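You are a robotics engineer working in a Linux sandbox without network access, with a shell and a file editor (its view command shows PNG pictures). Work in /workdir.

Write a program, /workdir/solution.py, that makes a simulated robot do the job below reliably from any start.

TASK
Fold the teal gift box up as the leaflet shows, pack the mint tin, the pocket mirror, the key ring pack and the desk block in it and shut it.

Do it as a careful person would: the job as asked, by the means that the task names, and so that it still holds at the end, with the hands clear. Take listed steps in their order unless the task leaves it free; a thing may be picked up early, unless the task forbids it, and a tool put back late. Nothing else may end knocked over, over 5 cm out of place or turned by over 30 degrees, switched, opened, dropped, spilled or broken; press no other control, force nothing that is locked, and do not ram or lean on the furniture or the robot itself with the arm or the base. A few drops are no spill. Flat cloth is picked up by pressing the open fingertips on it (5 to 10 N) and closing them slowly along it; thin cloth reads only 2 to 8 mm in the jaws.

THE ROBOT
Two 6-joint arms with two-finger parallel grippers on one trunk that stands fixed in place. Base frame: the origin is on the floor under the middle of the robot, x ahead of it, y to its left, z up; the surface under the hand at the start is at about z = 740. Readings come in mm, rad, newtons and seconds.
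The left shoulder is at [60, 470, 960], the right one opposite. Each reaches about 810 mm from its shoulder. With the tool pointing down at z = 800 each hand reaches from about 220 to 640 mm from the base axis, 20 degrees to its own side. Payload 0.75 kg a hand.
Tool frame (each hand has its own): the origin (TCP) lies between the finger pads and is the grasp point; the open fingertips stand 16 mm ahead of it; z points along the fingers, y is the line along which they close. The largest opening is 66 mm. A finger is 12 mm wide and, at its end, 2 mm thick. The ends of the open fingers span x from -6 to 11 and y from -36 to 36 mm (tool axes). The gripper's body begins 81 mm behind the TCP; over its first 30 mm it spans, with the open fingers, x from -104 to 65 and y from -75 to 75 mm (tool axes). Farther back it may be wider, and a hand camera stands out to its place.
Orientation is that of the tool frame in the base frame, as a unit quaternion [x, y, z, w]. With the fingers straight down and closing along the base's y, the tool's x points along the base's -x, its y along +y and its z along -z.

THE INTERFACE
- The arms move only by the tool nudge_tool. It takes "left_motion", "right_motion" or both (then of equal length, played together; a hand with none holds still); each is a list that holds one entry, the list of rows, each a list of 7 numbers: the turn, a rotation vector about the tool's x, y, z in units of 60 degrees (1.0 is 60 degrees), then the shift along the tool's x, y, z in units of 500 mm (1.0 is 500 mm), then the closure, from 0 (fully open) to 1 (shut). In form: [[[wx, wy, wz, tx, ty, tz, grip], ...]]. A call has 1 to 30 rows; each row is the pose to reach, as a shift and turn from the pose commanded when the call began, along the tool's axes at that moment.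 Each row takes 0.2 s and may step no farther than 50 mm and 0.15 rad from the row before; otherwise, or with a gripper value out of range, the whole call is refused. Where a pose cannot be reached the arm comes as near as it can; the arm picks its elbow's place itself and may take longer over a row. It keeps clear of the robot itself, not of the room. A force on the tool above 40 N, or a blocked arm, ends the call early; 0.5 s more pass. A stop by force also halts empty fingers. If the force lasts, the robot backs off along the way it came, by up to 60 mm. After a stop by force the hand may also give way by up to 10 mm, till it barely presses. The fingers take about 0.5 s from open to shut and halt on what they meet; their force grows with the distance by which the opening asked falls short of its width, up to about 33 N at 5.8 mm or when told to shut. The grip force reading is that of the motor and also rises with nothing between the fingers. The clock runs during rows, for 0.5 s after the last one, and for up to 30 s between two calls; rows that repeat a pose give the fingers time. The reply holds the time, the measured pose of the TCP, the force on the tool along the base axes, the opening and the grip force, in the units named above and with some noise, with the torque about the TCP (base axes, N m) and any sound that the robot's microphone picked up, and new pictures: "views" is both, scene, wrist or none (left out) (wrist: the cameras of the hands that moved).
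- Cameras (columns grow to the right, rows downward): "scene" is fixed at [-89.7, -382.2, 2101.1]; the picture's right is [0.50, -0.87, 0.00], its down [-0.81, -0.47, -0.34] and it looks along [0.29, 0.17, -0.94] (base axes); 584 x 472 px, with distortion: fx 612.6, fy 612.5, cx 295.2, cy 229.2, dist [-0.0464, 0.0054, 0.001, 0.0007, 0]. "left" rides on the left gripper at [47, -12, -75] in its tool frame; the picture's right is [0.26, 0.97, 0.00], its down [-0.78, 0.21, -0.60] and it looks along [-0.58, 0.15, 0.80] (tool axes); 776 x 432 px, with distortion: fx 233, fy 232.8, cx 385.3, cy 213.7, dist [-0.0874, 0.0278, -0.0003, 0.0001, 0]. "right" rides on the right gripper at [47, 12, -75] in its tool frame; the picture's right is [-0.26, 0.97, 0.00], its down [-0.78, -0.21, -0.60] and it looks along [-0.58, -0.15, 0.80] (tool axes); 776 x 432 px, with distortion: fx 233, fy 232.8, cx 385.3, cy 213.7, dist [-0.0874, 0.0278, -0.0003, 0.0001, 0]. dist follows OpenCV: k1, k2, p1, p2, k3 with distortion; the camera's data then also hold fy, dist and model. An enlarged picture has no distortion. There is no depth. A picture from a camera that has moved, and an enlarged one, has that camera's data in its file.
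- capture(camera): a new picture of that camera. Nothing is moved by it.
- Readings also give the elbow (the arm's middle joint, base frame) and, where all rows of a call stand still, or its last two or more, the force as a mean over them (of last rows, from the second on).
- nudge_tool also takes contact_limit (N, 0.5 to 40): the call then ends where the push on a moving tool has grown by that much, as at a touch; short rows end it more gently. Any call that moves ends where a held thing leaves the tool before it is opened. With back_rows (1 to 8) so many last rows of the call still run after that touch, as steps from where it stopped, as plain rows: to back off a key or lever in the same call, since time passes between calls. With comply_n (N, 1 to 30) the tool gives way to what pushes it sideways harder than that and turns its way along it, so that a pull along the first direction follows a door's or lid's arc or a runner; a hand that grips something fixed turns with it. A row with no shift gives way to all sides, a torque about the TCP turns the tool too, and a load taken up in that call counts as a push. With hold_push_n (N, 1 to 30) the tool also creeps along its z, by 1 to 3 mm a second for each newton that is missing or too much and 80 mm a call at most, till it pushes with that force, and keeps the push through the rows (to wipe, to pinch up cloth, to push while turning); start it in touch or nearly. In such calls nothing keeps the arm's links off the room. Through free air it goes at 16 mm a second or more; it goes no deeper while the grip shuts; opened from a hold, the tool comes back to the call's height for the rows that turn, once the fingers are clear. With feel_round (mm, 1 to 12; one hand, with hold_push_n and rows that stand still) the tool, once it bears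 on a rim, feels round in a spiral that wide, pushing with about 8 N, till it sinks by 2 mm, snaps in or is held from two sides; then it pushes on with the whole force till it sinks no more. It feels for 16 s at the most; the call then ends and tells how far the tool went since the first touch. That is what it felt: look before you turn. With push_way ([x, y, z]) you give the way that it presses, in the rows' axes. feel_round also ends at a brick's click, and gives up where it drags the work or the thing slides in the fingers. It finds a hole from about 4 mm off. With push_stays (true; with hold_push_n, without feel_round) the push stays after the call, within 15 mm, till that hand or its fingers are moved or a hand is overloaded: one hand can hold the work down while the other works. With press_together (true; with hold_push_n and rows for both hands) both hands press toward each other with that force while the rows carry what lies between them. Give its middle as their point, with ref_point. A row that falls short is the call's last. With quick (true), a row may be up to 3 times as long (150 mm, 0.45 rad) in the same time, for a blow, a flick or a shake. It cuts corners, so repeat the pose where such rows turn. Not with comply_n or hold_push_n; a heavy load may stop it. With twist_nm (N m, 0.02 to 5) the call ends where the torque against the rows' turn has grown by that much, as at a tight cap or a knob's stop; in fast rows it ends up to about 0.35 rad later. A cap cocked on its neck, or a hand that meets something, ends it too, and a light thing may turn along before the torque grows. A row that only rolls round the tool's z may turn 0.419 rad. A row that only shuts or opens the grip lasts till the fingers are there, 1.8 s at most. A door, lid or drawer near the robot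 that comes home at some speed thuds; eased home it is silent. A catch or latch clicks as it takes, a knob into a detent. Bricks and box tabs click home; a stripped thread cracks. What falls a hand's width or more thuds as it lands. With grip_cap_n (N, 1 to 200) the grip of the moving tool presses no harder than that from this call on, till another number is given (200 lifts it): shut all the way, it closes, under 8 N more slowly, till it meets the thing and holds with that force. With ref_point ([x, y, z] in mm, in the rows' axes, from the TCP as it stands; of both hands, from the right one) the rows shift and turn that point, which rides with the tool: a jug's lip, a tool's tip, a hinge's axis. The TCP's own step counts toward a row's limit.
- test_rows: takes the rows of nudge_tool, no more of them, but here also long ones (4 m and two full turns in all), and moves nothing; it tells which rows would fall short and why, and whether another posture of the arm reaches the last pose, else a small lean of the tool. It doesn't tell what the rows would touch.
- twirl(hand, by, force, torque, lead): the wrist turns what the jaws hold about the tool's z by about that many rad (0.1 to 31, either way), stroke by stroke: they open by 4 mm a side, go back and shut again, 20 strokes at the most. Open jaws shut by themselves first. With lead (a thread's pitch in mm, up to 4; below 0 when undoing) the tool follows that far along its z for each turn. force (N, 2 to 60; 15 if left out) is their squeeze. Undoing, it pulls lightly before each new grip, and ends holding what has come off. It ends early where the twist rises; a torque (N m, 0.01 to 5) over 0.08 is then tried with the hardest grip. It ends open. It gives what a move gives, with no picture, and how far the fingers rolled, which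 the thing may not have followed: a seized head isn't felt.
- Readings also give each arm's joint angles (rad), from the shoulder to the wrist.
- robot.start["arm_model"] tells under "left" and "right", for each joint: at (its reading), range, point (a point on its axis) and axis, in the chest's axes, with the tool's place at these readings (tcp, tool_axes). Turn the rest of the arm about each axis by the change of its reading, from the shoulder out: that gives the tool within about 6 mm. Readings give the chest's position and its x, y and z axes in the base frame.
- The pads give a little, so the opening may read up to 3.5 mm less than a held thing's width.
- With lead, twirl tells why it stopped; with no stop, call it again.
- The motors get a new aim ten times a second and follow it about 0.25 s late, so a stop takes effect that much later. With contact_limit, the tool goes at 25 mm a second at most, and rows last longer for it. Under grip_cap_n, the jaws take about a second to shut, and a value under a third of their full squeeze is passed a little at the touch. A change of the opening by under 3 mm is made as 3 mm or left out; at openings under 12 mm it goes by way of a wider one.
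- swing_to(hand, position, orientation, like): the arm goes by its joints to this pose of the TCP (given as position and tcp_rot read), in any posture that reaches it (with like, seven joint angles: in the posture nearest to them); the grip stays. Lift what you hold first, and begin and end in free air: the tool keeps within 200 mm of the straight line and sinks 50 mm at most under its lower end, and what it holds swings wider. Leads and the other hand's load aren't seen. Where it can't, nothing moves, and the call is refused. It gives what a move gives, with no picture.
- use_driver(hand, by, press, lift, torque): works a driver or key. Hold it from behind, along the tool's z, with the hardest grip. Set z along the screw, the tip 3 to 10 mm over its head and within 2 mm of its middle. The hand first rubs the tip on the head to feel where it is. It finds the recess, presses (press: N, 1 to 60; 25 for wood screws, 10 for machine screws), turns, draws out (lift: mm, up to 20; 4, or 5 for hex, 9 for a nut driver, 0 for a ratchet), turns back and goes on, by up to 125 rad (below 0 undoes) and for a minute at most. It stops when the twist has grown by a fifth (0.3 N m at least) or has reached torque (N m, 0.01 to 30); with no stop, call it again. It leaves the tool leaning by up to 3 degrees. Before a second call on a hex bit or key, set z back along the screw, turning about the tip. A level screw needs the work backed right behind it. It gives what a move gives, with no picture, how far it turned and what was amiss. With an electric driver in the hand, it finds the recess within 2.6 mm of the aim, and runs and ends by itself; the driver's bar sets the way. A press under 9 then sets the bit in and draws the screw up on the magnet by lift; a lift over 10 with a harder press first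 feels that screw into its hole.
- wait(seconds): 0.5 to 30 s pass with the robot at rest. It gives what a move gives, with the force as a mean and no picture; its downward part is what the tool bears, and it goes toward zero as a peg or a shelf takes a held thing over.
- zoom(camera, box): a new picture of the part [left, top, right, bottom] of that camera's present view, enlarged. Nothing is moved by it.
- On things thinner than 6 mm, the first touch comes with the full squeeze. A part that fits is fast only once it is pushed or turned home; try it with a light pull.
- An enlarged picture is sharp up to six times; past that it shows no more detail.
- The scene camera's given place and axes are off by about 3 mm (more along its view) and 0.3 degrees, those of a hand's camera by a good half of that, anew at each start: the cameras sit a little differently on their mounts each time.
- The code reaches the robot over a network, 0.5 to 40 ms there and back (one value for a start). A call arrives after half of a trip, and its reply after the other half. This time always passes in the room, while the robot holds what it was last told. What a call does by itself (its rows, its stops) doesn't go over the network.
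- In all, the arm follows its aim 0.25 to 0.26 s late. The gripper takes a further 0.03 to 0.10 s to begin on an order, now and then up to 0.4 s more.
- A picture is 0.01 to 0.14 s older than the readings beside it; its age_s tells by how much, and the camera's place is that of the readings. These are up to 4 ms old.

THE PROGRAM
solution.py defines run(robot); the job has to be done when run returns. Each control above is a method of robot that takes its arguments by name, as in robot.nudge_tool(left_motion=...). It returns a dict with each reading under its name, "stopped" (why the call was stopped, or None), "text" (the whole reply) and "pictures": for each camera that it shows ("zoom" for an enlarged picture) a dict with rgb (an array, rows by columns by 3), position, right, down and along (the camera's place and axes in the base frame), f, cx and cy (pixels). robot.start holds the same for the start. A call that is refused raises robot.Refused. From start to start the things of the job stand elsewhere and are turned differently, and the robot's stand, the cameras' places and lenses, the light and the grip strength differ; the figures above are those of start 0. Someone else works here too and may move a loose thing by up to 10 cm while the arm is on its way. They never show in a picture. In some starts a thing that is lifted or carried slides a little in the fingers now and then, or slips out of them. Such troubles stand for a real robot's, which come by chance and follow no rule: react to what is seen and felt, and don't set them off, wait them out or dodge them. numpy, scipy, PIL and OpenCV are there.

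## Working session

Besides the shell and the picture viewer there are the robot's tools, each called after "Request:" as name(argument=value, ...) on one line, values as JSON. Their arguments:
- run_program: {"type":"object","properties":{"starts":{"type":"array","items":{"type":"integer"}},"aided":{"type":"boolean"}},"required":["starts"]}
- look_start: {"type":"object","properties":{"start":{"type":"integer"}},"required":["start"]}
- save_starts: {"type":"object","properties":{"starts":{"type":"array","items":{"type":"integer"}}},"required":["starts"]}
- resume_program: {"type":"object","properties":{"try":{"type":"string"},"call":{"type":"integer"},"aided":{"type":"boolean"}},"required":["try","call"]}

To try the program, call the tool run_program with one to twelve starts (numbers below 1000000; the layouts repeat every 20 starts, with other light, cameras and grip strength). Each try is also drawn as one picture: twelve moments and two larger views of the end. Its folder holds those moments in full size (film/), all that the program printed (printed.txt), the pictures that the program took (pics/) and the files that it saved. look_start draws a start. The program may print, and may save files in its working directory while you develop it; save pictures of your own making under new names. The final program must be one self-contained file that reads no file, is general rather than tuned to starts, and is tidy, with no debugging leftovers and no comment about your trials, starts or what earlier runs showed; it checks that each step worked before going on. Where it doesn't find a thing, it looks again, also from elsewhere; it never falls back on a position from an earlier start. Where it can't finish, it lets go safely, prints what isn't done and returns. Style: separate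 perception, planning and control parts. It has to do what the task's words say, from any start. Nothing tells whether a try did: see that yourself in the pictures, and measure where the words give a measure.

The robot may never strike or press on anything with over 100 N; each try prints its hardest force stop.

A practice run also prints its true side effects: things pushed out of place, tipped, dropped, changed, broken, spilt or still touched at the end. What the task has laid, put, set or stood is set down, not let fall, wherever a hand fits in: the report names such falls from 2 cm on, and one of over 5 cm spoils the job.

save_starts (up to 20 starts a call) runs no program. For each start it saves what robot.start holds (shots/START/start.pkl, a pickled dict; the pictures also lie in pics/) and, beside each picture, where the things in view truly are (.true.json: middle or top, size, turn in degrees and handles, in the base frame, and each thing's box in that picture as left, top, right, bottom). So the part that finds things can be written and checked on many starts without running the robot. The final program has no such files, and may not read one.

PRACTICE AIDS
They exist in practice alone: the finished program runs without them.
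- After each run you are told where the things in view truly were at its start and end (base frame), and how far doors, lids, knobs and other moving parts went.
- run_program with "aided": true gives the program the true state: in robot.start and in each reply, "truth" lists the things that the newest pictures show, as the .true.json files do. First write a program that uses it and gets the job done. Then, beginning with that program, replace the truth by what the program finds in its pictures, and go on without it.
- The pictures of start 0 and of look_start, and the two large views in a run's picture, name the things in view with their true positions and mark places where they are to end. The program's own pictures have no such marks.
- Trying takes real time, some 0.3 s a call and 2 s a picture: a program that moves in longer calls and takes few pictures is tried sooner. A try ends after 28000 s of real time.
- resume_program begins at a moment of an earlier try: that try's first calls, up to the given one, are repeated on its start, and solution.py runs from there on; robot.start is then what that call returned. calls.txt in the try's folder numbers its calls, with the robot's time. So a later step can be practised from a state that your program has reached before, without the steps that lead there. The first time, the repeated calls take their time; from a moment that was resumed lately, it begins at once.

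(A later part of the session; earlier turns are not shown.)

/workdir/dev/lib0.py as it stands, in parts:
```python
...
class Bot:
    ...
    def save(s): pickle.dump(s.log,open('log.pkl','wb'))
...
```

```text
truly, at the start (base frame, mm): teal gift box middle [377.0, -240.0, 741.0], turned -164.0 degrees; mint tin middle [297.0, 126.0, 752.0], turned -86.0 degrees; teal gift box inside top [378.0, -241.0, 743.0], turned -164.0 degrees; pocket mirror middle [402.0, 48.0, 752.0], turned -69.0 degrees; key ring pack middle [399.0, 130.0, 752.0], turned -92.0 degrees; desk block middle [298.0, 46.0, 752.0], turned -93.0 degrees; teal gift box front wall middle [342.0, -118.0, 741.0], turned to -0.0 degrees (shut 90.0, open 0.0); teal gift box wall top middle [334.0, -91.0, 741.0], turned to -0.0 degrees (shut 90.0, open 0.0); teal gift box inner wall middle [327.0, -64.0, 741.0], turned to 0.0 degrees (shut 90.0, open 0.0); teal gift box right front ear middle [225.0, -151.0, 741.0], turned to -0.0 degrees (shut 90.0, open 0.0); order tray middle [349.0, 87.0, 744.0], turned -89.0 degrees; teal gift box right side middle [260.0, -273.0, 741.0], turned to 0.0 degrees (shut 90.0, open 0.0); teal gift box left front ear middle [459.0, -83.0, 741.0], turned to -0.0 degrees (shut 90.0, open 0.0); teal gift box left side middle [494.0, -206.0, 741.0], turned to 0.0 degrees (shut 90.0, open 0.0); teal gift box back wall middle [413.0, -361.0, 741.0], turned to -0.0 degrees (shut 90.0, open 0.0); white printed t-shirt middle [436.0, 365.0, 764.0], its own corners (two of the hem, then the upper outer ends) [[429.0, 395.0, 741.0], [417.0, 373.0, 741.0], [460.0, 316.0, 741.0], [356.0, 381.0, 747.0]], the middle of its top edge [497.0, 366.0, 750.0], 23% lying open
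truly, at the end (base frame, mm): teal gift box middle [328.0, -127.0, 741.0], turned -170.0 degrees; teal gift box inside top [328.0, -129.0, 743.0], turned -170.0 degrees; teal gift box right back ear middle [277.0, -235.0, 767.0], turned to 92.5 degrees (shut 90.0, open 0.0); teal gift box back wall middle [346.0, -228.0, 767.0], turned to 87.9 degrees (shut 90.0, open 0.0); white printed t-shirt middle [436.0, 365.0, 764.0], its own corners (two of the hem, then the upper outer ends) [[429.0, 395.0, 741.0], [417.0, 373.0, 741.0], [460.0, 316.0, 741.0], [356.0, 381.0, 747.0]], the middle of its top edge [497.0, 366.0, 750.0], 23% lying open; teal gift box lid middle [329.0, -134.0, 788.0], turned to 94.1 degrees (shut 90.0, open 0.0); teal gift box right lid wing middle [240.0, -147.0, 768.0], turned to 95.0 degrees (shut 90.0, open 0.0); teal gift box right side middle [233.0, -144.0, 767.0], turned to 89.7 degrees (shut 90.0, open 0.0); teal gift box left lid wing middle [418.0, -116.0, 768.0], turned to 93.6 degrees (shut 90.0, open 0.0); teal gift box left side middle [423.0, -111.0, 767.0], turned to 89.6 degrees (shut 90.0, open 0.0); order tray middle [350.0, 85.0, 744.0], turned -89.0 degrees; teal gift box wall top middle [311.0, -30.0, 791.0], turned to 91.3 degrees (shut 90.0, open 0.0); teal gift box right front ear middle [245.0, -42.0, 767.0], turned to 89.6 degrees (shut 90.0, open 0.0); teal gift box lid flap middle [313.0, -38.0, 764.0], turned to 85.7 degrees (shut 90.0, open 0.0); teal gift box inner wall middle [312.0, -34.0, 767.0], turned to 87.9 degrees (shut 90.0, open 0.0); teal gift box front wall middle [311.0, -27.0, 767.0], turned to 89.4 degrees (shut 90.0, open 0.0)
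truly, parts that move: teal gift box front wall turns from 90 (shut) to 0 (open) degrees: -0 at the start, -0.1 to 90.6 on the way, 89.4 at the end; teal gift box wall top turns from 90 (shut) to 0 (open) degrees: -0 at the start, -0.3 to 92.8 on the way, 91.3 at the end; teal gift box inner wall turns from 90 (shut) to 0 (open) degrees: 0 at the start, 0 to 122.4 on the way, 87.9 at the end; teal gift box right front ear turns from 90 (shut) to 0 (open) degrees: -0 at the start, -59.1 to 146.1 on the way, 89.6 at the end; teal gift box right side turns from 90 (shut) to 0 (open) degrees: 0 at the start, 0 to 154 on the way, 89.7 at the end; teal gift box left front ear turns from 90 (shut) to 0 (open) degrees: -0 at the start, -49.2 to 137.9 on the way, 89.6 at the end; teal gift box left side turns from 90 (shut) to 0 (open) degrees: 0 at the start, 0 to 152 on the way, 89.6 at the end; teal gift box back wall turns from 90 (shut) to 0 (open) degrees: -0 at the start, -1 to 90.6 on the way, 87.9 at the end
The box is folded, packed and shut.

start 156: the program ran to its end; ended at 1568 s after 715 calls; force stops 0; side effects: none; picture: runs/078_start156/film.png
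truly, at the start (base frame, mm): teal gift box middle [347.0, -155.0, 741.0], turned 168.0 degrees; mint tin middle [359.0, 265.0, 752.0], turned -170.0 degrees; teal gift box inside top [347.0, -157.0, 743.0], turned 168.0 degrees; pocket mirror middle [292.0, 153.0, 752.0], turned -153.0 degrees; key ring pack middle [373.0, 164.0, 752.0], turned -176.0 degrees; desk block middle [280.0, 256.0, 752.0], turned -177.0 degrees; order tray middle [326.0, 209.0, 744.0], turned -173.0 degrees; teal gift box front wall middle [374.0, -31.0, 741.0], turned to -0.0 degrees (shut 90.0, open 0.0); teal gift box right side middle [228.0, -130.0, 741.0], turned to 0.0 degrees (shut 90.0, open 0.0); white printed t-shirt middle [436.0, 465.0, 764.0], its own corners (two of the hem, then the upper outer ends) [[429.0, 495.0, 741.0], [417.0, 473.0, 741.0], [460.0, 416.0, 741.0], [356.0, 481.0, 747.0]], the middle of its top edge [497.0, 466.0, 750.0], 23% lying open; teal gift box wall top middle [379.0, -3.0, 741.0], turned to -0.0 degrees (shut 90.0, open 0.0); teal gift box right front ear middle [255.0, -5.0, 741.0], turned to -0.0 degrees (shut 90.0, open 0.0); teal gift box left side middle [466.0, -181.0, 741.0], turned to 0.0 degrees (shut 90.0, open 0.0); teal gift box inner wall middle [385.0, 24.0, 741.0], turned to 0.0 degrees (shut 90.0, open 0.0); teal gift box back wall middle [320.0, -279.0, 741.0], turned to -0.0 degrees (shut 90.0, open 0.0); teal gift box left front ear middle [492.0, -56.0, 741.0], turned to -0.0 degrees (shut 90.0, open 0.0)
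truly, at the end (base frame, mm): teal gift box middle [332.0, -125.0, 741.0], turned -170.0 degrees; teal gift box inside top [332.0, -126.0, 743.0], turned -170.0 degrees; teal gift box back wall middle [350.0, -225.0, 767.0], turned to 88.1 degrees (shut 90.0, open 0.0); order tray middle [329.0, 202.0, 744.0], turned -173.0 degrees; teal gift box lid middle [333.0, -131.0, 788.0], turned to 93.9 degrees (shut 90.0, open 0.0); teal gift box right lid wing middle [243.0, -145.0, 768.0], turned to 93.3 degrees (shut 90.0, open 0.0); teal gift box right side middle [237.0, -142.0, 767.0], turned to 89.7 degrees (shut 90.0, open 0.0); white printed t-shirt middle [436.0, 465.0, 764.0], its own corners (two of the hem, then the upper outer ends) [[429.0, 495.0, 741.0], [417.0, 473.0, 741.0], [460.0, 416.0, 741.0], [356.0, 481.0, 747.0]], the middle of its top edge [497.0, 466.0, 750.0], 23% lying open; teal gift box left lid wing middle [421.0, -112.0, 768.0], turned to 95.3 degrees (shut 90.0, open 0.0); teal gift box left side middle [427.0, -107.0, 767.0], turned to 89.5 degrees (shut 90.0, open 0.0); teal gift box wall top middle [314.0, -28.0, 791.0], turned to 92.7 degrees (shut 90.0, open 0.0); teal gift box lid flap middle [316.0, -36.0, 764.0], turned to 86.0 degrees (shut 90.0, open 0.0); teal gift box inner wall middle [315.0, -31.0, 767.0], turned to 86.5 degrees (shut 90.0, open 0.0); teal gift box front wall middle [314.0, -24.0, 767.0], turned to 89.4 degrees (shut 90.0, open 0.0); gift box leaflet middle [651.0, -248.0, 873.0], turned -83.0 degrees
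truly, parts that move: teal gift box front wall turns from 90 (shut) to 0 (open) degrees: -0 at the start, -0.5 to 90.6 on the way, 89.4 at the end; teal gift box right side turns from 90 (shut) to 0 (open) degrees: 0 at the start, 0 to 156.1 on the way, 89.7 at the end; teal gift box wall top turns from 90 (shut) to 0 (open) degrees: -0 at the start, -0.7 to 95 on the way, 92.7 at the end; teal gift box right front ear turns from 90 (shut) to 0 (open) degrees: -0 at the start, -64.7 to 146.2 on the way, 89.6 at the end; teal gift box left side turns from 90 (shut) to 0 (open) degrees: 0 at the start, 0 to 149.5 on the way, 89.5 at the end; teal gift box inner wall turns from 90 (shut) to 0 (open) degrees: 0 at the start, 0 to 123.5 on the way, 86.5 at the end; teal gift box back wall turns from 90 (shut) to 0 (open) degrees: -0 at the start, -1.9 to 90.5 on the way, 88.1 at the end; teal gift box left front ear turns from 90 (shut) to 0 (open) degrees: -0 at the start, -33.3 to 135.8 on the way, 89.6 at the end
The box is folded, packed and shut.

start 157: the program ran to its end; ended at 1611 s after 757 calls; force stops 0; side effects: none; picture: runs/078_start157/film.png
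truly, at the start (base frame, mm): teal gift box middle [373.0, -258.0, 741.0], turned -179.0 degrees; mint tin middle [383.0, 142.0, 752.0], turned -105.0 degrees; teal gift box inside top [373.0, -260.0, 743.0], turned -179.0 degrees; pocket mirror middle [457.0, 33.0, 752.0], turned -88.0 degrees; key ring pack middle [481.0, 112.0, 752.0], turned -111.0 degrees; desk block middle [358.0, 65.0, 752.0], turned -112.0 degrees; teal gift box right side middle [251.0, -261.0, 741.0], turned to 0.0 degrees (shut 90.0, open 0.0); teal gift box front wall middle [370.0, -132.0, 741.0], turned to -0.0 degrees (shut 90.0, open 0.0); order tray middle [420.0, 87.0, 744.0], turned -108.0 degrees; teal gift box wall top middle [369.0, -103.0, 741.0], turned to -0.0 degrees (shut 90.0, open 0.0); teal gift box right front ear middle [248.0, -134.0, 741.0], turned to -0.0 degrees (shut 90.0, open 0.0); teal gift box back wall middle [376.0, -385.0, 741.0], turned to -0.0 degrees (shut 90.0, open 0.0); teal gift box left side middle [495.0, -255.0, 741.0], turned to 0.0 degrees (shut 90.0, open 0.0); teal gift box inner wall middle [368.0, -75.0, 741.0], turned to 0.0 degrees (shut 90.0, open 0.0); teal gift box right back ear middle [255.0, -388.0, 741.0], turned to 0.0 degrees (shut 90.0, open 0.0); teal gift box left front ear middle [491.0, -128.0, 741.0], turned to -0.0 degrees (shut 90.0, open 0.0)
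truly, at the end (base frame, mm): teal gift box inside top [331.0, -126.0, 743.0], turned -169.0 degrees; teal gift box right back ear middle [282.0, -232.0, 767.0], turned to 93.8 degrees (shut 90.0, open 0.0); teal gift box back wall middle [351.0, -225.0, 767.0], turned to 88.1 degrees (shut 90.0, open 0.0); teal gift box lid middle [332.0, -131.0, 788.0], turned to 93.9 degrees (shut 90.0, open 0.0); teal gift box right lid wing middle [242.0, -146.0, 768.0], turned to 92.5 degrees (shut 90.0, open 0.0); teal gift box right side middle [236.0, -143.0, 767.0], turned to 89.7 degrees (shut 90.0, open 0.0); white printed t-shirt middle [486.0, 365.0, 764.0], its own corners (two of the hem, then the upper outer ends) [[479.0, 395.0, 741.0], [467.0, 373.0, 741.0], [510.0, 316.0, 741.0], [406.0, 381.0, 747.0]], the middle of its top edge [547.0, 366.0, 750.0], 23% lying open; teal gift box left lid wing middle [420.0, -111.0, 768.0], turned to 93.6 degrees (shut 90.0, open 0.0); teal gift box left side middle [425.0, -106.0, 767.0], turned to 89.6 degrees (shut 90.0, open 0.0); teal gift box wall top middle [311.0, -28.0, 791.0], turned to 92.2 degrees (shut 90.0, open 0.0); order tray middle [420.0, 89.0, 744.0], turned -108.0 degrees; teal gift box right front ear middle [245.0, -41.0, 767.0], turned to 89.6 degrees (shut 90.0, open 0.0); teal gift box lid flap middle [313.0, -36.0, 764.0], turned to 86.0 degrees (shut 90.0, open 0.0); teal gift box inner wall middle [312.0, -32.0, 767.0], turned to 87.0 degrees (shut 90.0, open 0.0); teal gift box front wall middle [311.0, -25.0, 767.0], turned to 89.4 degrees (shut 90.0, open 0.0); gift box leaflet middle [708.0, -277.0, 873.0], turned -81.0 degrees
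truly, parts that move: teal gift box right side turns from 90 (shut) to 0 (open) degrees: 0 at the start, 0 to 147.5 on the way, 89.7 at the end; teal gift box front wall turns from 90 (shut) to 0 (open) degrees: -0 at the start, -0.1 to 90.7 on the way, 89.4 at the end; teal gift box wall top turns from 90 (shut) to 0 (open) degrees: -0 at the start, -0.2 to 94.5 on the way, 92.2 at the end; teal gift box right front ear turns from 90 (shut) to 0 (open) degrees: -0 at the start, -32.1 to 146.2 on the way, 89.6 at the end; teal gift box back wall turns from 90 (shut) to 0 (open) degrees: -0 at the start, -0.7 to 90.7 on the way, 88.1 at the end; teal gift box left side turns from 90 (shut) to 0 (open) degrees: 0 at the start, 0 to 152 on the way, 89.6 at the end; teal gift box inner wall turns from 90 (shut) to 0 (open) degrees: 0 at the start, 0 to 124.3 on the way, 87 at the end; teal gift box right back ear turns from 90 (shut) to 0 (open) degrees: 0 at the start, -32.1 to 161.9 on the way, 93.8 at the end
The box is folded, packed and shut.

start 158: the program ran to its end; ended at 1769 s after 832 calls; force stops 0; side effects: none; picture: runs/078_start158/film.png
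truly, at the start (base frame, mm): teal gift box middle [305.0, -254.0, 741.0], turned 178.0 degrees; mint tin middle [349.0, 107.0, 752.0], turned -11.0 degrees; teal gift box inside top [305.0, -256.0, 743.0], turned 178.0 degrees; pocket mirror middle [451.0, 190.0, 752.0], turned 6.0 degrees; key ring pack middle [371.0, 207.0, 752.0], turned -17.0 degrees; desk block middle [426.0, 89.0, 752.0], turned -18.0 degrees; teal gift box front wall middle [309.0, -128.0, 741.0], turned to -0.0 degrees (shut 90.0, open 0.0); teal gift box wall top middle [310.0, -99.0, 741.0], turned to -0.0 degrees (shut 90.0, open 0.0); order tray middle [400.0, 148.0, 744.0], turned -14.0 degrees; teal gift box inner wall middle [311.0, -71.0, 741.0], turned to 0.0 degrees (shut 90.0, open 0.0); teal gift box left front ear middle [431.0, -131.0, 741.0], turned to -0.0 degrees (shut 90.0, open 0.0); teal gift box right front ear middle [188.0, -123.0, 741.0], turned to -0.0 degrees (shut 90.0, open 0.0); teal gift box left side middle [426.0, -258.0, 741.0], turned to 0.0 degrees (shut 90.0, open 0.0); teal gift box right side middle [183.0, -250.0, 741.0], turned to 0.0 degrees (shut 90.0, open 0.0); teal gift box back wall middle [301.0, -381.0, 741.0], turned to -0.0 degrees (shut 90.0, open 0.0); teal gift box left back ear middle [422.0, -384.0, 741.0], turned to 0.0 degrees (shut 90.0, open 0.0)
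truly, at the end (base frame, mm): teal gift box middle [329.0, -126.0, 741.0], turned -170.0 degrees; teal gift box inside top [330.0, -127.0, 743.0], turned -170.0 degrees; teal gift box right back ear middle [279.0, -234.0, 767.0], turned to 91.1 degrees (shut 90.0, open 0.0); teal gift box back wall middle [348.0, -227.0, 767.0], turned to 87.9 degrees (shut 90.0, open 0.0); white printed t-shirt middle [436.0, 415.0, 764.0], its own corners (two of the hem, then the upper outer ends) [[429.0, 445.0, 741.0], [417.0, 423.0, 741.0], [460.0, 366.0, 741.0], [356.0, 431.0, 747.0]], the middle of its top edge [497.0, 416.0, 750.0], 23% lying open; teal gift box lid middle [331.0, -132.0, 788.0], turned to 94.1 degrees (shut 90.0, open 0.0); teal gift box right lid wing middle [241.0, -146.0, 768.0], turned to 93.7 degrees (shut 90.0, open 0.0); teal gift box right side middle [234.0, -143.0, 767.0], turned to 89.6 degrees (shut 90.0, open 0.0); order tray middle [381.0, 152.0, 744.0], turned -11.0 degrees; teal gift box left lid wing middle [419.0, -113.0, 768.0], turned to 94.0 degrees (shut 90.0, open 0.0); teal gift box left side middle [424.0, -108.0, 767.0], turned to 89.6 degrees (shut 90.0, open 0.0); teal gift box wall top middle [311.0, -29.0, 791.0], turned to 91.7 degrees (shut 90.0, open 0.0); teal gift box right front ear middle [245.0, -41.0, 767.0], turned to 89.6 degrees (shut 90.0, open 0.0); teal gift box lid flap middle [313.0, -37.0, 764.0], turned to 85.7 degrees (shut 90.0, open 0.0); teal gift box inner wall middle [312.0, -33.0, 767.0], turned to 87.5 degrees (shut 90.0, open 0.0); teal gift box front wall middle [311.0, -26.0, 767.0], turned to 89.4 degrees (shut 90.0, open 0.0)
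truly, parts that move: teal gift box front wall turns from 90 (shut) to 0 (open) degrees: -0 at the start, -0.1 to 90.6 on the way, 89.4 at the end; teal gift box wall top turns from 90 (shut) to 0 (open) degrees: -0 at the start, -0.3 to 93.9 on the way, 91.7 at the end; teal gift box inner wall turns from 90 (shut) to 0 (open) degrees: 0 at the start, 0 to 124 on the way, 87.5 at the end; teal gift box left front ear turns from 90 (shut) to 0 (open) degrees: -0 at the start, -37.4 to 137 on the way, 89.6 at the end; teal gift box right front ear turns from 90 (shut) to 0 (open) degrees: -0 at the start, -60.9 to 140.4 on the way, 89.6 at the end; teal gift box left side turns from 90 (shut) to 0 (open) degrees: 0 at the start, 0 to 148.9 on the way, 89.6 at the end; teal gift box right side turns from 90 (shut) to 0 (open) degrees: 0 at the start, 0 to 157.2 on the way, 89.6 at the end; teal gift box back wall turns from 90 (shut) to 0 (open) degrees: -0 at the start, -2.5 to 90.6 on the way, 87.9 at the end
The box is folded, packed and shut.

start 159: the program ran to its end; ended at 1624 s after 737 calls; force stops 0; side effects: none; picture: runs/078_start159/film.png
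truly, at the start (base frame, mm): teal gift box middle [384.0, -186.0, 741.0], turned -168.0 degrees; mint tin middle [298.0, 210.0, 752.0], turned -87.0 degrees; teal gift box inside top [384.0, -188.0, 743.0], turned -168.0 degrees; pocket mirror middle [402.0, 130.0, 752.0], turned -70.0 degrees; key ring pack middle [400.0, 212.0, 752.0], turned -93.0 degrees; desk block middle [298.0, 130.0, 752.0], turned -94.0 degrees; teal gift box front wall middle [358.0, -62.0, 741.0], turned to -0.0 degrees (shut 90.0, open 0.0); teal gift box right side middle [264.0, -211.0, 741.0], turned to 0.0 degrees (shut 90.0, open 0.0); teal gift box right front ear middle [239.0, -86.0, 741.0], turned to -0.0 degrees (shut 90.0, open 0.0); teal gift box wall top middle [352.0, -34.0, 741.0], turned to -0.0 degrees (shut 90.0, open 0.0); teal gift box inner wall middle [347.0, -7.0, 741.0], turned to 0.0 degrees (shut 90.0, open 0.0); teal gift box left side middle [503.0, -161.0, 741.0], turned to 0.0 degrees (shut 90.0, open 0.0); teal gift box left front ear middle [477.0, -37.0, 741.0], turned to -0.0 degrees (shut 90.0, open 0.0); teal gift box back wall middle [409.0, -310.0, 741.0], turned to -0.0 degrees (shut 90.0, open 0.0); order tray middle [350.0, 170.0, 744.0], turned -90.0 degrees; teal gift box right back ear middle [290.0, -334.0, 741.0], turned to 0.0 degrees (shut 90.0, open 0.0)
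truly, at the end (base frame, mm): teal gift box inside top [329.0, -127.0, 743.0], turned -169.0 degrees; teal gift box right back ear middle [280.0, -235.0, 767.0], turned to 90.3 degrees (shut 90.0, open 0.0); teal gift box back wall middle [348.0, -226.0, 767.0], turned to 87.7 degrees (shut 90.0, open 0.0); teal gift box lid middle [330.0, -132.0, 788.0], turned to 94.3 degrees (shut 90.0, open 0.0); teal gift box right lid wing middle [240.0, -147.0, 768.0], turned to 93.0 degrees (shut 90.0, open 0.0); teal gift box right side middle [234.0, -144.0, 767.0], turned to 89.7 degrees (shut 90.0, open 0.0); white printed t-shirt middle [436.0, 465.0, 764.0], its own corners (two of the hem, then the upper outer ends) [[429.0, 495.0, 741.0], [417.0, 473.0, 741.0], [460.0, 416.0, 741.0], [356.0, 481.0, 747.0]], the middle of its top edge [497.0, 466.0, 750.0], 23% lying open; order tray middle [350.0, 166.0, 744.0], turned -90.0 degrees; teal gift box left lid wing middle [418.0, -112.0, 768.0], turned to 95.1 degrees (shut 90.0, open 0.0); teal gift box left side middle [423.0, -107.0, 767.0], turned to 89.6 degrees (shut 90.0, open 0.0); teal gift box wall top middle [309.0, -29.0, 791.0], turned to 92.3 degrees (shut 90.0, open 0.0); teal gift box lid flap middle [311.0, -37.0, 764.0], turned to 85.5 degrees (shut 90.0, open 0.0); teal gift box inner wall middle [310.0, -33.0, 767.0], turned to 86.9 degrees (shut 90.0, open 0.0); teal gift box front wall middle [309.0, -26.0, 767.0], turned to 89.4 degrees (shut 90.0, open 0.0); gift box leaflet middle [650.0, -184.0, 873.0], turned -86.0 degrees
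truly, parts that move: teal gift box front wall turns from 90 (shut) to 0 (open) degrees: -0 at the start, -0.1 to 92.3 on the way, 89.4 at the end; teal gift box right side turns from 90 (shut) to 0 (open) degrees: 0 at the start, 0 to 145.1 on the way, 89.7 at the end; teal gift box right front ear turns from 90 (shut) to 0 (open) degrees: -0 at the start, -27.1 to 136.2 on the way, 89.6 at the end; teal gift box wall top turns from 90 (shut) to 0 (open) degrees: -0 at the start, -0.2 to 95 on the way, 92.3 at the end; teal gift box inner wall turns from 90 (shut) to 0 (open) degrees: 0 at the start, 0 to 126.8 on the way, 86.9 at the end; teal gift box left side turns from 90 (shut) to 0 (open) degrees: 0 at the start, 0 to 148.8 on the way, 89.6 at the end; teal gift box left front ear turns from 90 (shut) to 0 (open) degrees: -0 at the start, -30.2 to 137.1 on the way, 89.6 at the end; teal gift box back wall turns from 90 (shut) to 0 (open) degrees: -0 at the start, -0.6 to 90.6 on the way, 87.7 at the end
The box is folded, packed and shut.

start 160: the program ran to its end; ended at 1608 s after 737 calls; force stops 1, the hardest at 40 N; side effects: none; picture: runs/078_start160/film.png
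truly, at the start (base frame, mm): teal gift box middle [296.0, -215.0, 741.0], turned -175.0 degrees; mint tin middle [404.0, 89.0, 752.0], turned 54.0 degrees; teal gift box inside top [296.0, -216.0, 743.0], turned -175.0 degrees; pocket mirror middle [372.0, 216.0, 752.0], turned 71.0 degrees; key ring pack middle [323.0, 151.0, 752.0], turned 48.0 degrees; desk block middle [453.0, 151.0, 752.0], turned 47.0 degrees; teal gift box left side middle [417.0, -204.0, 741.0], turned to 0.0 degrees (shut 90.0, open 0.0); teal gift box left front ear middle [406.0, -77.0, 741.0], turned to -0.0 degrees (shut 90.0, open 0.0); teal gift box front wall middle [285.0, -88.0, 741.0], turned to -0.0 degrees (shut 90.0, open 0.0); teal gift box wall top middle [283.0, -60.0, 741.0], turned to -0.0 degrees (shut 90.0, open 0.0); teal gift box left back ear middle [428.0, -330.0, 741.0], turned to 0.0 degrees (shut 90.0, open 0.0); teal gift box inner wall middle [280.0, -32.0, 741.0], turned to 0.0 degrees (shut 90.0, open 0.0); teal gift box back wall middle [307.0, -341.0, 741.0], turned to -0.0 degrees (shut 90.0, open 0.0); teal gift box right side middle [175.0, -225.0, 741.0], turned to 0.0 degrees (shut 90.0, open 0.0); order tray middle [388.0, 152.0, 744.0], turned 51.0 degrees; teal gift box right front ear middle [164.0, -98.0, 741.0], turned to -0.0 degrees (shut 90.0, open 0.0)
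truly, at the end (base frame, mm): teal gift box middle [324.0, -130.0, 741.0], turned -171.0 degrees; teal gift box inside top [324.0, -131.0, 743.0], turned -171.0 degrees; teal gift box back wall middle [340.0, -231.0, 767.0], turned to 87.7 degrees (shut 90.0, open 0.0); white printed t-shirt middle [436.0, 416.0, 764.0], its own corners (two of the hem, then the upper outer ends) [[429.0, 445.0, 741.0], [417.0, 423.0, 741.0], [459.0, 366.0, 741.0], [356.0, 432.0, 747.0]], the middle of its top edge [497.0, 416.0, 750.0], 23% lying open; teal gift box lid middle [325.0, -137.0, 788.0], turned to 94.2 degrees (shut 90.0, open 0.0); teal gift box right lid wing middle [235.0, -148.0, 768.0], turned to 94.4 degrees (shut 90.0, open 0.0); teal gift box right side middle [228.0, -145.0, 767.0], turned to 89.6 degrees (shut 90.0, open 0.0); order tray middle [398.0, 152.0, 744.0], turned 50.0 degrees; teal gift box left lid wing middle [414.0, -119.0, 768.0], turned to 95.2 degrees (shut 90.0, open 0.0); teal gift box left side middle [419.0, -114.0, 767.0], turned to 89.6 degrees (shut 90.0, open 0.0); teal gift box wall top middle [308.0, -32.0, 791.0], turned to 91.8 degrees (shut 90.0, open 0.0); teal gift box right front ear middle [241.0, -43.0, 767.0], turned to 89.6 degrees (shut 90.0, open 0.0); teal gift box lid flap middle [309.0, -41.0, 764.0], turned to 85.5 degrees (shut 90.0, open 0.0); teal gift box inner wall middle [309.0, -36.0, 767.0], turned to 87.4 degrees (shut 90.0, open 0.0); teal gift box front wall middle [307.0, -29.0, 767.0], turned to 89.4 degrees (shut 90.0, open 0.0); gift box leaflet middle [687.0, -216.0, 873.0], turned -82.0 degrees
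truly, parts that move: teal gift box left side turns from 90 (shut) to 0 (open) degrees: 0 at the start, 0 to 149.6 on the way, 89.6 at the end; teal gift box left front ear turns from 90 (shut) to 0 (open) degrees: -0 at the start, -40 to 136.2 on the way, 89.6 at the end; teal gift box front wall turns from 90 (shut) to 0 (open) degrees: -0 at the start, -0.9 to 90.5 on the way, 89.4 at the end; teal gift box wall top turns from 90 (shut) to 0 (open) degrees: -0 at the start, -0.2 to 93.7 on the way, 91.8 at the end; teal gift box left back ear turns from 90 (shut) to 0 (open) degrees: 0 at the start, -40 to 159.2 on the way, 90.1 at the end; teal gift box inner wall turns from 90 (shut) to 0 (open) degrees: 0 at the start, 0 to 120.5 on the way, 87.4 at the end; teal gift box back wall turns from 90 (shut) to 0 (open) degrees: -0 at the start, -0.6 to 90.5 on the way, 87.7 at the end; teal gift box right side turns from 90 (shut) to 0 (open) degrees: 0 at the start, 0 to 148.8 on the way, 89.6 at the end
The box is folded, packed and shut.

start 161: the program ran to its end; ended at 1646 s after 782 calls; force stops 3, the hardest at 40 N; side effects: none; picture: runs/078_start161/film.png
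truly, at the start (base frame, mm): teal gift box middle [315.0, -196.0, 741.0], turned 167.0 degrees; mint tin middle [298.0, 160.0, 752.0], turned -87.0 degrees; teal gift box inside top [315.0, -198.0, 743.0], turned 167.0 degrees; pocket mirror middle [402.0, 80.0, 752.0], turned -70.0 degrees; key ring pack middle [400.0, 162.0, 752.0], turned -93.0 degrees; desk block middle [298.0, 80.0, 752.0], turned -94.0 degrees; order tray middle [350.0, 120.0, 744.0], turned -90.0 degrees; teal gift box front wall middle [344.0, -73.0, 741.0], turned to -0.0 degrees (shut 90.0, open 0.0); teal gift box wall top middle [350.0, -45.0, 741.0], turned to -0.0 degrees (shut 90.0, open 0.0); teal gift box inner wall middle [356.0, -18.0, 741.0], turned to 0.0 degrees (shut 90.0, open 0.0); teal gift box right side middle [197.0, -169.0, 741.0], turned to 0.0 degrees (shut 90.0, open 0.0); teal gift box right front ear middle [225.0, -45.0, 741.0], turned to -0.0 degrees (shut 90.0, open 0.0); teal gift box left side middle [434.0, -224.0, 741.0], turned to 0.0 degrees (shut 90.0, open 0.0); teal gift box left front ear middle [462.0, -99.0, 741.0], turned to -0.0 degrees (shut 90.0, open 0.0); teal gift box back wall middle [287.0, -320.0, 741.0], turned to -0.0 degrees (shut 90.0, open 0.0); teal gift box right back ear middle [168.0, -292.0, 741.0], turned to 0.0 degrees (shut 90.0, open 0.0)
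truly, at the end (base frame, mm): teal gift box middle [329.0, -131.0, 741.0], turned -171.0 degrees; teal gift box inside top [330.0, -133.0, 743.0], turned -171.0 degrees; teal gift box back wall middle [346.0, -232.0, 767.0], turned to 88.8 degrees (shut 90.0, open 0.0); white printed t-shirt middle [436.0, 415.0, 764.0], its own corners (two of the hem, then the upper outer ends) [[429.0, 445.0, 741.0], [417.0, 423.0, 741.0], [460.0, 366.0, 741.0], [356.0, 431.0, 747.0]], the middle of its top edge [497.0, 416.0, 750.0], 23% lying open; teal gift box lid middle [330.0, -137.0, 788.0], turned to 93.2 degrees (shut 90.0, open 0.0); teal gift box right lid wing middle [240.0, -149.0, 768.0], turned to 93.7 degrees (shut 90.0, open 0.0); teal gift box right side middle [234.0, -147.0, 767.0], turned to 89.7 degrees (shut 90.0, open 0.0); order tray middle [350.0, 121.0, 744.0], turned -90.0 degrees; teal gift box left lid wing middle [419.0, -120.0, 768.0], turned to 94.4 degrees (shut 90.0, open 0.0); teal gift box left side middle [425.0, -115.0, 767.0], turned to 89.6 degrees (shut 90.0, open 0.0); teal gift box wall top middle [313.0, -34.0, 792.0], turned to 90.3 degrees (shut 90.0, open 0.0); teal gift box right front ear middle [247.0, -45.0, 767.0], turned to 89.6 degrees (shut 90.0, open 0.0); teal gift box lid flap middle [314.0, -42.0, 764.0], turned to 86.8 degrees (shut 90.0, open 0.0); teal gift box inner wall middle [314.0, -38.0, 767.0], turned to 88.9 degrees (shut 90.0, open 0.0); teal gift box front wall middle [313.0, -31.0, 767.0], turned to 89.4 degrees (shut 90.0, open 0.0); gift box leaflet middle [624.0, -191.0, 873.0], turned -90.0 degrees
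truly, parts that move: teal gift box front wall turns from 90 (shut) to 0 (open) degrees: -0 at the start, -0.1 to 91 on the way, 89.4 at the end; teal gift box wall top turns from 90 (shut) to 0 (open) degrees: -0 at the start, -0.2 to 92.6 on the way, 90.3 at the end; teal gift box inner wall turns from 90 (shut) to 0 (open) degrees: 0 at the start, 0 to 123.3 on the way, 88.9 at the end; teal gift box right side turns from 90 (shut) to 0 (open) degrees: 0 at the start, 0 to 151.8 on the way, 89.7 at the end; teal gift box right front ear turns from 90 (shut) to 0 (open) degrees: -0 at the start, -48.7 to 146.3 on the way, 89.6 at the end; teal gift box left side turns from 90 (shut) to 0 (open) degrees: 0 at the start, 0 to 152.4 on the way, 89.6 at the end; teal gift box left front ear turns from 90 (shut) to 0 (open) degrees: -0 at the start, -51.2 to 136.7 on the way, 89.6 at the end; teal gift box back wall turns from 90 (shut) to 0 (open) degrees: -0 at the start, -0.5 to 90.7 on the way, 88.8 at the end
The box is folded, packed and shut.
```

```bash
cd /workdir; tail -150 runs/078_start154/calls.txt | awk '{printf "%s:%s:%s ", $1, $2, substr($4,1,4)} END{print ""}'; ls runs/078_start154/pics | tail -40; ls runs/078_start154
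```

```text
610:1268.3:nudg 611:1269.0:nudg 612:1270.2:nudg 613:1271.3:nudg 614:1273.9:nudg 615:1278.1:nudg 616:1286.6:wait 617:1292.2:nudg 618:1293.4:nudg 619:1293.5:capt 620:1293.6:zoom 621:1298.1:nudg 622:1298.1:capt 623:1298.2:zoom 624:1302.8:nudg 625:1305.3:nudg 626:1307.3:nudg 627:1310.8:nudg 628:1314.0:nudg 629:1314.0:capt 630:1314.1:zoom 631:1318.4:nudg 632:1319.8:nudg 633:1320.9:nudg 634:1322.1:nudg 635:1323.0:nudg 636:1325.2:nudg 637:1325.2:capt 638:1325.4:zoom 639:1326.1:zoom 640:1329.8:nudg 641:1329.8:zoom 642:1331.6:swin 643:1333.3:nudg 644:1334.5:nudg 645:1335.2:swin 646:1339.2:nudg 647:1339.2:capt 648:1339.6:zoom 649:1345.6:nudg 650:1346.9:nudg 651:1348.2:nudg 652:1349.3:nudg 653:1350.2:nudg 654:1352.4:nudg 655:1352.5:capt 656:1352.6:zoom 657:1353.6:zoom 658:1355.6:swin 659:1357.4:nudg 660:1358.5:nudg 661:1359.3:swin 662:1363.2:nudg 663:1363.2:capt 664:1363.6:zoom 665:1369.8:nudg 666:1371.1:nudg 667:1372.2:nudg 668:1373.4:nudg 669:1374.3:nudg 670:1375.5:nudg 671:1375.5:capt 672:1375.7:zoom 673:1376.7:zoom 674:1378.9:swin 675:1380.6:nudg 676:1381.8:nudg 677:1382.5:swin 678:1386.5:nudg 679:1386.5:capt 680:1386.9:zoom 681:1393.3:nudg 682:1394.7:nudg 683:1395.8:nudg 684:1397.0:nudg 685:1397.9:nudg 686:1399.1:nudg 687:1399.2:capt 688:1399.3:zoom 689:1400.3:zoom 690:1402.3:swin 691:1404.1:nudg 692:1405.2:nudg 693:1405.9:swin 694:1409.9:nudg 695:1409.9:capt 696:1410.3:zoom 697:1416.5:nudg 698:1417.8:nudg 699:1419.0:nudg 700:1420.1:nudg 701:1421.1:nudg 702:1422.3:nudg 703:1422.3:capt 704:1422.5:zoom 705:1423.4:zoom 706:1425.6:swin 707:1427.6:nudg 708:1428.7:nudg 709:1429.5:swin 710:1433.4:nudg 711:1433.5:capt 712:1433.8:zoom 713:1439.2:nudg 714:1440.6:nudg 715:1441.7:nudg 716:1442.9:nudg 717:1443.8:nudg 718:1445.1:nudg 719:1445.1:capt 720:1445.3:zoom 721:1446.7:zoom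 722:1448.2:swin 723:1450.0:nudg 724:1451.1:nudg 725:1451.9:swin 726:1455.8:nudg 727:1455.9:capt 728:1456.3:zoom 729:1463.5:nudg 730:1464.9:nudg 731:1466.1:nudg 732:1467.2:nudg 733:1468.2:nudg 734:1469.3:nudg 735:1469.4:capt 736:1469.6:zoom 737:1470.5:zoom 738:1472.7:swin 739:1474.4:nudg 740:1475.6:nudg 741:1476.3:swin 742:1480.3:nudg 743:1480.4:capt 744:1480.9:zoom 745:1488.0:nudg 746:1489.3:nudg 747:1490.5:nudg 748:1491.7:nudg 749:1492.6:nudg 750:1493.8:nudg 751:1493.8:capt 752:1494.0:zoom 753:1494.5:zoom 754:1496.8:swin 755:1498.5:nudg 756:1499.7:nudg 757:1500.4:swin 758:1501.1:swin 759:1501.9:swin 
757_left.json
757_left.png
758_zoom.json
758_zoom.png
765_right.json
765_right.png
766_zoom.json
766_zoom.png
767_zoom.json
767_zoom.png
773_left.json
773_left.png
774_zoom.json
774_zoom.png
781_right.json
781_right.png
782_zoom.json
782_zoom.png
783_zoom.json
783_zoom.png
789_left.json
789_left.png
790_zoom.json
790_zoom.png
798_right.json
798_right.png
799_zoom.json
799_zoom.png
800_zoom.json
800_zoom.png
806_left.json
806_left.png
807_zoom.json
807_zoom.png
814_right.json
814_right.png
815_zoom.json
815_zoom.png
816_zoom.json
816_zoom.png
calls.txt
film
film.png
pics
printed.txt
solution.py
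```

View /workdir/runs/078_start154/film.png

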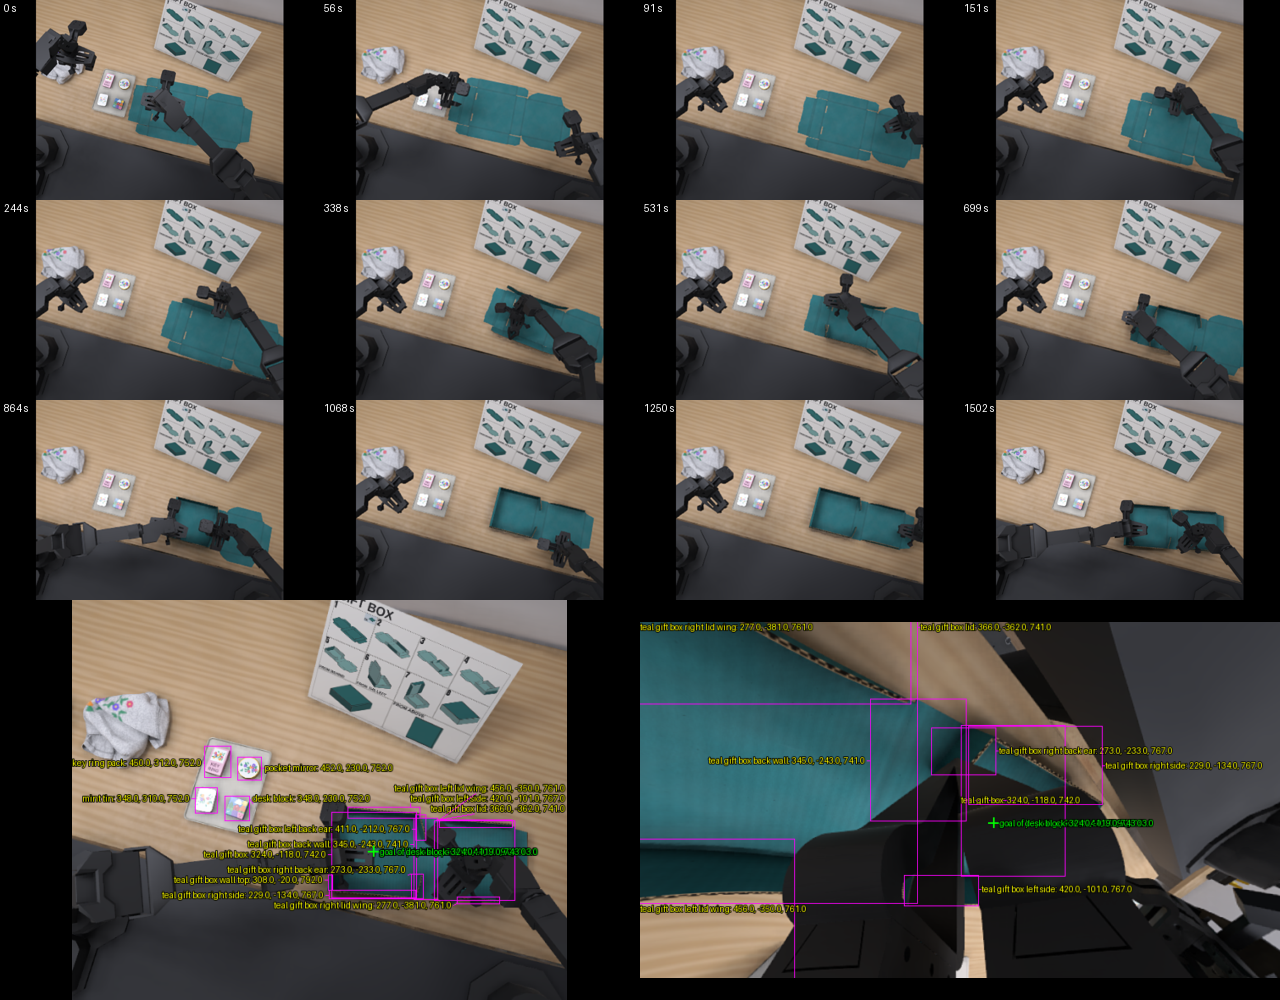

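```bash
cd /workdir; python3 - <<'EOF'
from PIL import Image
import numpy as np
d='runs/078_start154/pics/'
ims=[Image.open(d+n).convert('RGB') for n in ('814_right.png','815_zoom.png','816_zoom.png','806_left.png')]
W=776
out=Image.new('RGB',(2*W,2*480))
for i,im in enumerate(ims):
    im.thumbnail((W,480)); out.paste(im,((i%2)*W,(i//2)*480))
out.save('/tmp/m154.png')
EOF
cat runs/078_start154/pics/814_right.json | head -c 700; echo; cat runs/078_start154/pics/815_zoom.json | head -c 700; echo; cat dev/harness.py | head -120
```

```text
{"position": [265.9, -311.5, 924.9], "right": [-0.5472, 0.7576, 0.356], "down": [0.8082, 0.3673, 0.4603], "along": [0.2181, 0.5395, -0.8133], "f": 233.0, "cx": 385.3, "cy": 213.7, "fy": 232.8, "dist": [-0.0874, 0.0278, -0.0003, 0.0001, 0], "model": "radial", "age_s": 0.026}
{"position": [223.7, -17.2, 1790.6], "right": [0.2461, -0.9693, 0.0], "down": [-0.9498, -0.2411, -0.1995], "along": [0.1933, 0.0491, -0.9799], "f": 1016.6, "cx": 34.6, "cy": 97.3, "age_s": 0.086}

# ---------------------------------------------------------------- dev harness
import glob, os, pickle, time, traceback
cv2.setNumThreads(1)
np.set_printoptions(precision=1, suppress=True, linewidth=170)
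_LOG = open('out.txt', 'w')
def wrap(degrees): return (degrees + 180) % 360 - 180
def log(*a): print(*a, file=_LOG, flush=True)
def V(v, p=1): return '[' + ' '.join('%.*f' % (p, x) for x in np.ravel(v)) + ']'
class Proxy:
    def __init__(s, robot): s.r = robot; s.start = robot.start; s.n = 0; s.t = robot.start['time_s']; s.truth = {}; s.Refused = getattr(robot, 'Refused', KeyError)
    def __getattr__(s, name):
        def call(**k):
            r = getattr(s.r, name)(**k); s.n += 1; s.t = r.get('time_s', s.t)
            if r.get('pictures'): s.truth.update({tname(t): t for t in r.get('truth') or []})
            t = [l[:130] for l in r.get('text', '').splitlines() if not l.startswith(('left_', 'right_', 'time_s', 'chest')) and len(l) > 3 and 'joints allow' not in l and 'stops so far' not in l and 'picture' not in l and '.png' not in l]
            if t and not r.get('pictures'): log('  TEXT', s.n, t)
            return r
        return call
def tname(t): return t['name'].replace('teal gift box', '').strip()
def short(n): return ''.join(w[0] for w in n.split())
def anc(n):
    p = PANELS[n].parent
    return [] if p in (None, 'base') else [p] + anc(p)
def truth_box(box, T):
    box = Box(box.frame, box.angles)
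    for n in FOLDS:
        if n in T: box.angles[n] = T[n]['now']
    if '' in T: box.frame = table_pose(*T['']['centre'][:2], T['']['yaw'])
    if 'lid' in T and 'back wall' not in T:
        d = apply(inv(box.frame), T['lid']['pivot']) - PANELS['back wall'].crease
        a = math.degrees(math.asin(np.clip(d[2] / 51.7, -1, 1))); box.angles['back wall'] = a if a < 55 else math.degrees(math.acos(np.clip(d[1] / 51.7, -1, 1)))
    x0 = np.r_[box.frame[:2, 3], heading(box.frame[:3, 0])]
    def res(x):
        b = Box(table_pose(*x), box.angles); F = b.panel_frames(); r = list((x - x0) * .001)
        if '' in T: r += list(x[:2] - T['']['centre'][:2]) + [wrap(x[2] - T['']['yaw'])]
        for n in ('left side', 'right side', 'front wall', 'back wall'):
            if n in T:
                p = PANELS[n]; ax = b.direction(np.cross(p.outward, UP)); d = np.array(T[n]['pivot']) - apply(b.frame, p.crease)
                r += list((d - ax * (d @ ax) * n.endswith('side'))[:2])
        return r
    box.frame = table_pose(*least_squares(res, x0, loss='soft_l1').x)
    return box
def xyz(F): return np.r_[F[:2, 3], heading(F[:3, 0]) % 360]
def pack_view(v):
    p = dict(v.picture); p['rgb'] = cv2.imencode('.jpg', p['rgb'], [1, 97])[1]
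    return p, v.eye, tuple(v.slack[[0, 3]])
_track = track
def track(box, views, searches):
    fit = _track(box, views, searches)
    if len(views) > 1: track.last = (box, views, searches, fit)
    return fit
_look = Job.look
def dev_look(self, side, *searches):
    R = self.rig.robot; R.truth = {}
    try: return _look(self, side, *searches)
    finally:
        box, views, searches, fit = track.last; tb = truth_box(self.box, R.truth); A = self.box.angles
        pickle.dump(dict(prior=(box.frame, box.angles), views=[pack_view(v) for v in views], searches=searches, truth=(tb.frame, tb.angles), seen=[n for n in R.truth if n in PANELS], side=side), open('look_%04d.pkl' % R.n, 'wb'))
        unk = [n for o in searches for n in o[0]]; d = xyz(self.box.frame) - xyz(tb.frame)
        txt = ' '.join('%s=%.0f%s' % (short(n), A[n], '(%.0f!)' % tb.angles[n] if abs(A[n] - tb.angles[n]) > 2.5 else '') for n in FOLDS if n in unk and abs(A[n]) + abs(tb.angles[n]) > 1 or abs(A[n] - tb.angles[n]) > 4)
        log('t%.0f c%d %s' % (R.t, R.n, side[0]), V(xyz(self.box.frame), 0), 'e' + V(d), 'z%.1f' % (fit.eyes[0] - views[0].eye)[2, 3], fit.matches, txt)
Job.look = dev_look
_guard = Job.guard
@contextlib.contextmanager
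def dev_guard(self, *sides):
    with _guard(self, *sides):
        try: yield
        except Stopped as e:
            log('  STOP c%d' % self.rig.robot.n, [f.name for f in traceback.extract_tb(e.__traceback__)][1:4], str(e)[:60]); raise
Job.guard = dev_guard
_send = Rig.send
_TR = open('trace.txt', 'w')
def dev_send(self, rows, **k):
    n0 = self.robot.n
    try: _send(self, rows, **k)
    finally:
        st = [f.name for f in traceback.extract_stack()[:-1] if f.name not in ('move', '<module>', 'run', 'dev_look', 'dev_move', 'w')][-2:]
        print('c%d' % self.robot.n, '/'.join(st), *['%s e%s F%s w%.1f s%.0f' % (s[0], V((h.tool - h.aimed_tool)[:3, 3]), V(h.force, 0), h.width, h.squeeze) for s, h in self.hands.items() if s in rows], file=_TR, flush=True)
Rig.send = dev_send
_hv = Job.hand_view
def dev_hand_view(self, side):
    v = _hv(self, side); R = self.rig.robot
    if traceback.extract_stack()[-2].name != 'look' or traceback.extract_stack()[-4].name == 'pack':
        pickle.dump(dict(view=pack_view(v), truth={n: R.truth[n] for n in R.truth if n in ITEMS}, box=self.box.frame, by=traceback.extract_stack()[-2].name), open('item_%04d.pkl' % R.n, 'wb'))
    return v
Job.hand_view = dev_hand_view
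def sight_text(n, s):
    t = _R.truth.get(n); sp = ITEMS[n].spin
    return '%s %.2f ' % (n[:4], s.score) + (V([s.x - t['centre'][0], s.y - t['centre'][1], (s.yaw - t['yaw'] + sp / 2) % sp - sp / 2], 0) if t else V(s[1:], 0))
_fi, _fn = find_items, find_item_near
def find_items(*a):
    F = _fi(*a); log('  c%d survey' % _R.n, *[sight_text(n, s) for n, s in F.items()]); return F
def find_item_near(view, name, *a, **k):
    s = _fn(view, name, *a, **k); log('  c%d near' % _R.n, sight_text(name, s)); return s
_ip = Job.is_packed
def dev_is_packed(self, name, view):
    x = _ip(self, name, view); s = item_candidates([view], name, self.box.point(*ITEMS[name].slot), 14, 1.0)[0]; t = _R.truth.get(name)
    print('   packed?', name[:4], '%.2f' % s.score, V(apply(inv(self.box.frame), [s.x, s.y, 0])[:2], 0), 'true', V(apply(inv(truth_box(self.box, _R.truth).frame), t['centre']), 0) if t else '', file=_LOG, end='\n' if name == list(ITEMS)[-1] else '')
    return x
Job.is_packed = dev_is_packed
_cal = calibrate
def calibrate(chains, S, c):
    arms, sc = _cal(chains, S, c); pickle.dump((S, c, {k: vars(v) for k, v in chains.items()}) if 0 else ([tuple(s) for s in S], c, {k: vars(v) for k, v in chains.items()}), open('cal.pkl', 'wb'))
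    E = np.array([(chains[s.side].forward(s.joints + arms[s.side][0]) @ s.mount @ arms[s.side][1] - sc @ s.eye)[:3, 3] for s in S])
    calibrate.text = 'cal n=%d ' % len(S) + ' '.join(k[0] + V(np.degrees(a[0])) + V(a[1][:3, 3]) for k, a in arms.items()) + ' scene' + V(apply(sc, c) - c) + ' res' + V(E.std(0))
    return arms, sc
def ckpt(job, name):
    R = job.rig.robot
    d = {k: v for k, v in vars(job).items() if k not in ('rig', 'hands', 'box', 'scene', 'sights')}
    H = {s: ({k: v for k, v in vars(h).items() if k != 'chain'}, vars(h.chain)) for s, h in job.hands.items()}
    pickle.dump(dict(job=d, hands=H, box=vars(job.box), t=R.t, n=R.n, scene=job.scene.picture, new=1), open(f'ck_{name}.pkl', 'wb')); log('CKPT', name, 'call', R.n, 't %.0f' % R.t, 'wall %.0f cpu %.0f' % (time.time() - T0, time.process_time()))
def load(job, d, R):
    job.placed = set(); job.settled = LOCKED if d['box']['angles']['front wall'] > 82 else {}; vars(job).update(d['job']); job.rig = Rig.__new__(Rig); job.rig.robot = R; job.rig.clicks = 0; job.rig.hands = job.hands = {}
    for s, (v, c) in d['hands'].items():
        h = job.hands[s] = Hand.__new__(Hand); vars(h).update(v); h.chain = Chain.__new__(Chain); vars(h.chain).update(c)
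    job.box = Box(None); vars(job.box).update(d['box']); job.box.angles.update(job.settled); R.n = d['n']; job.scene = View(d['scene'], camera_pose(d['scene'])); job.sights = {}
def begin(robot):
    global _R
    R = _R = Proxy(robot)
```

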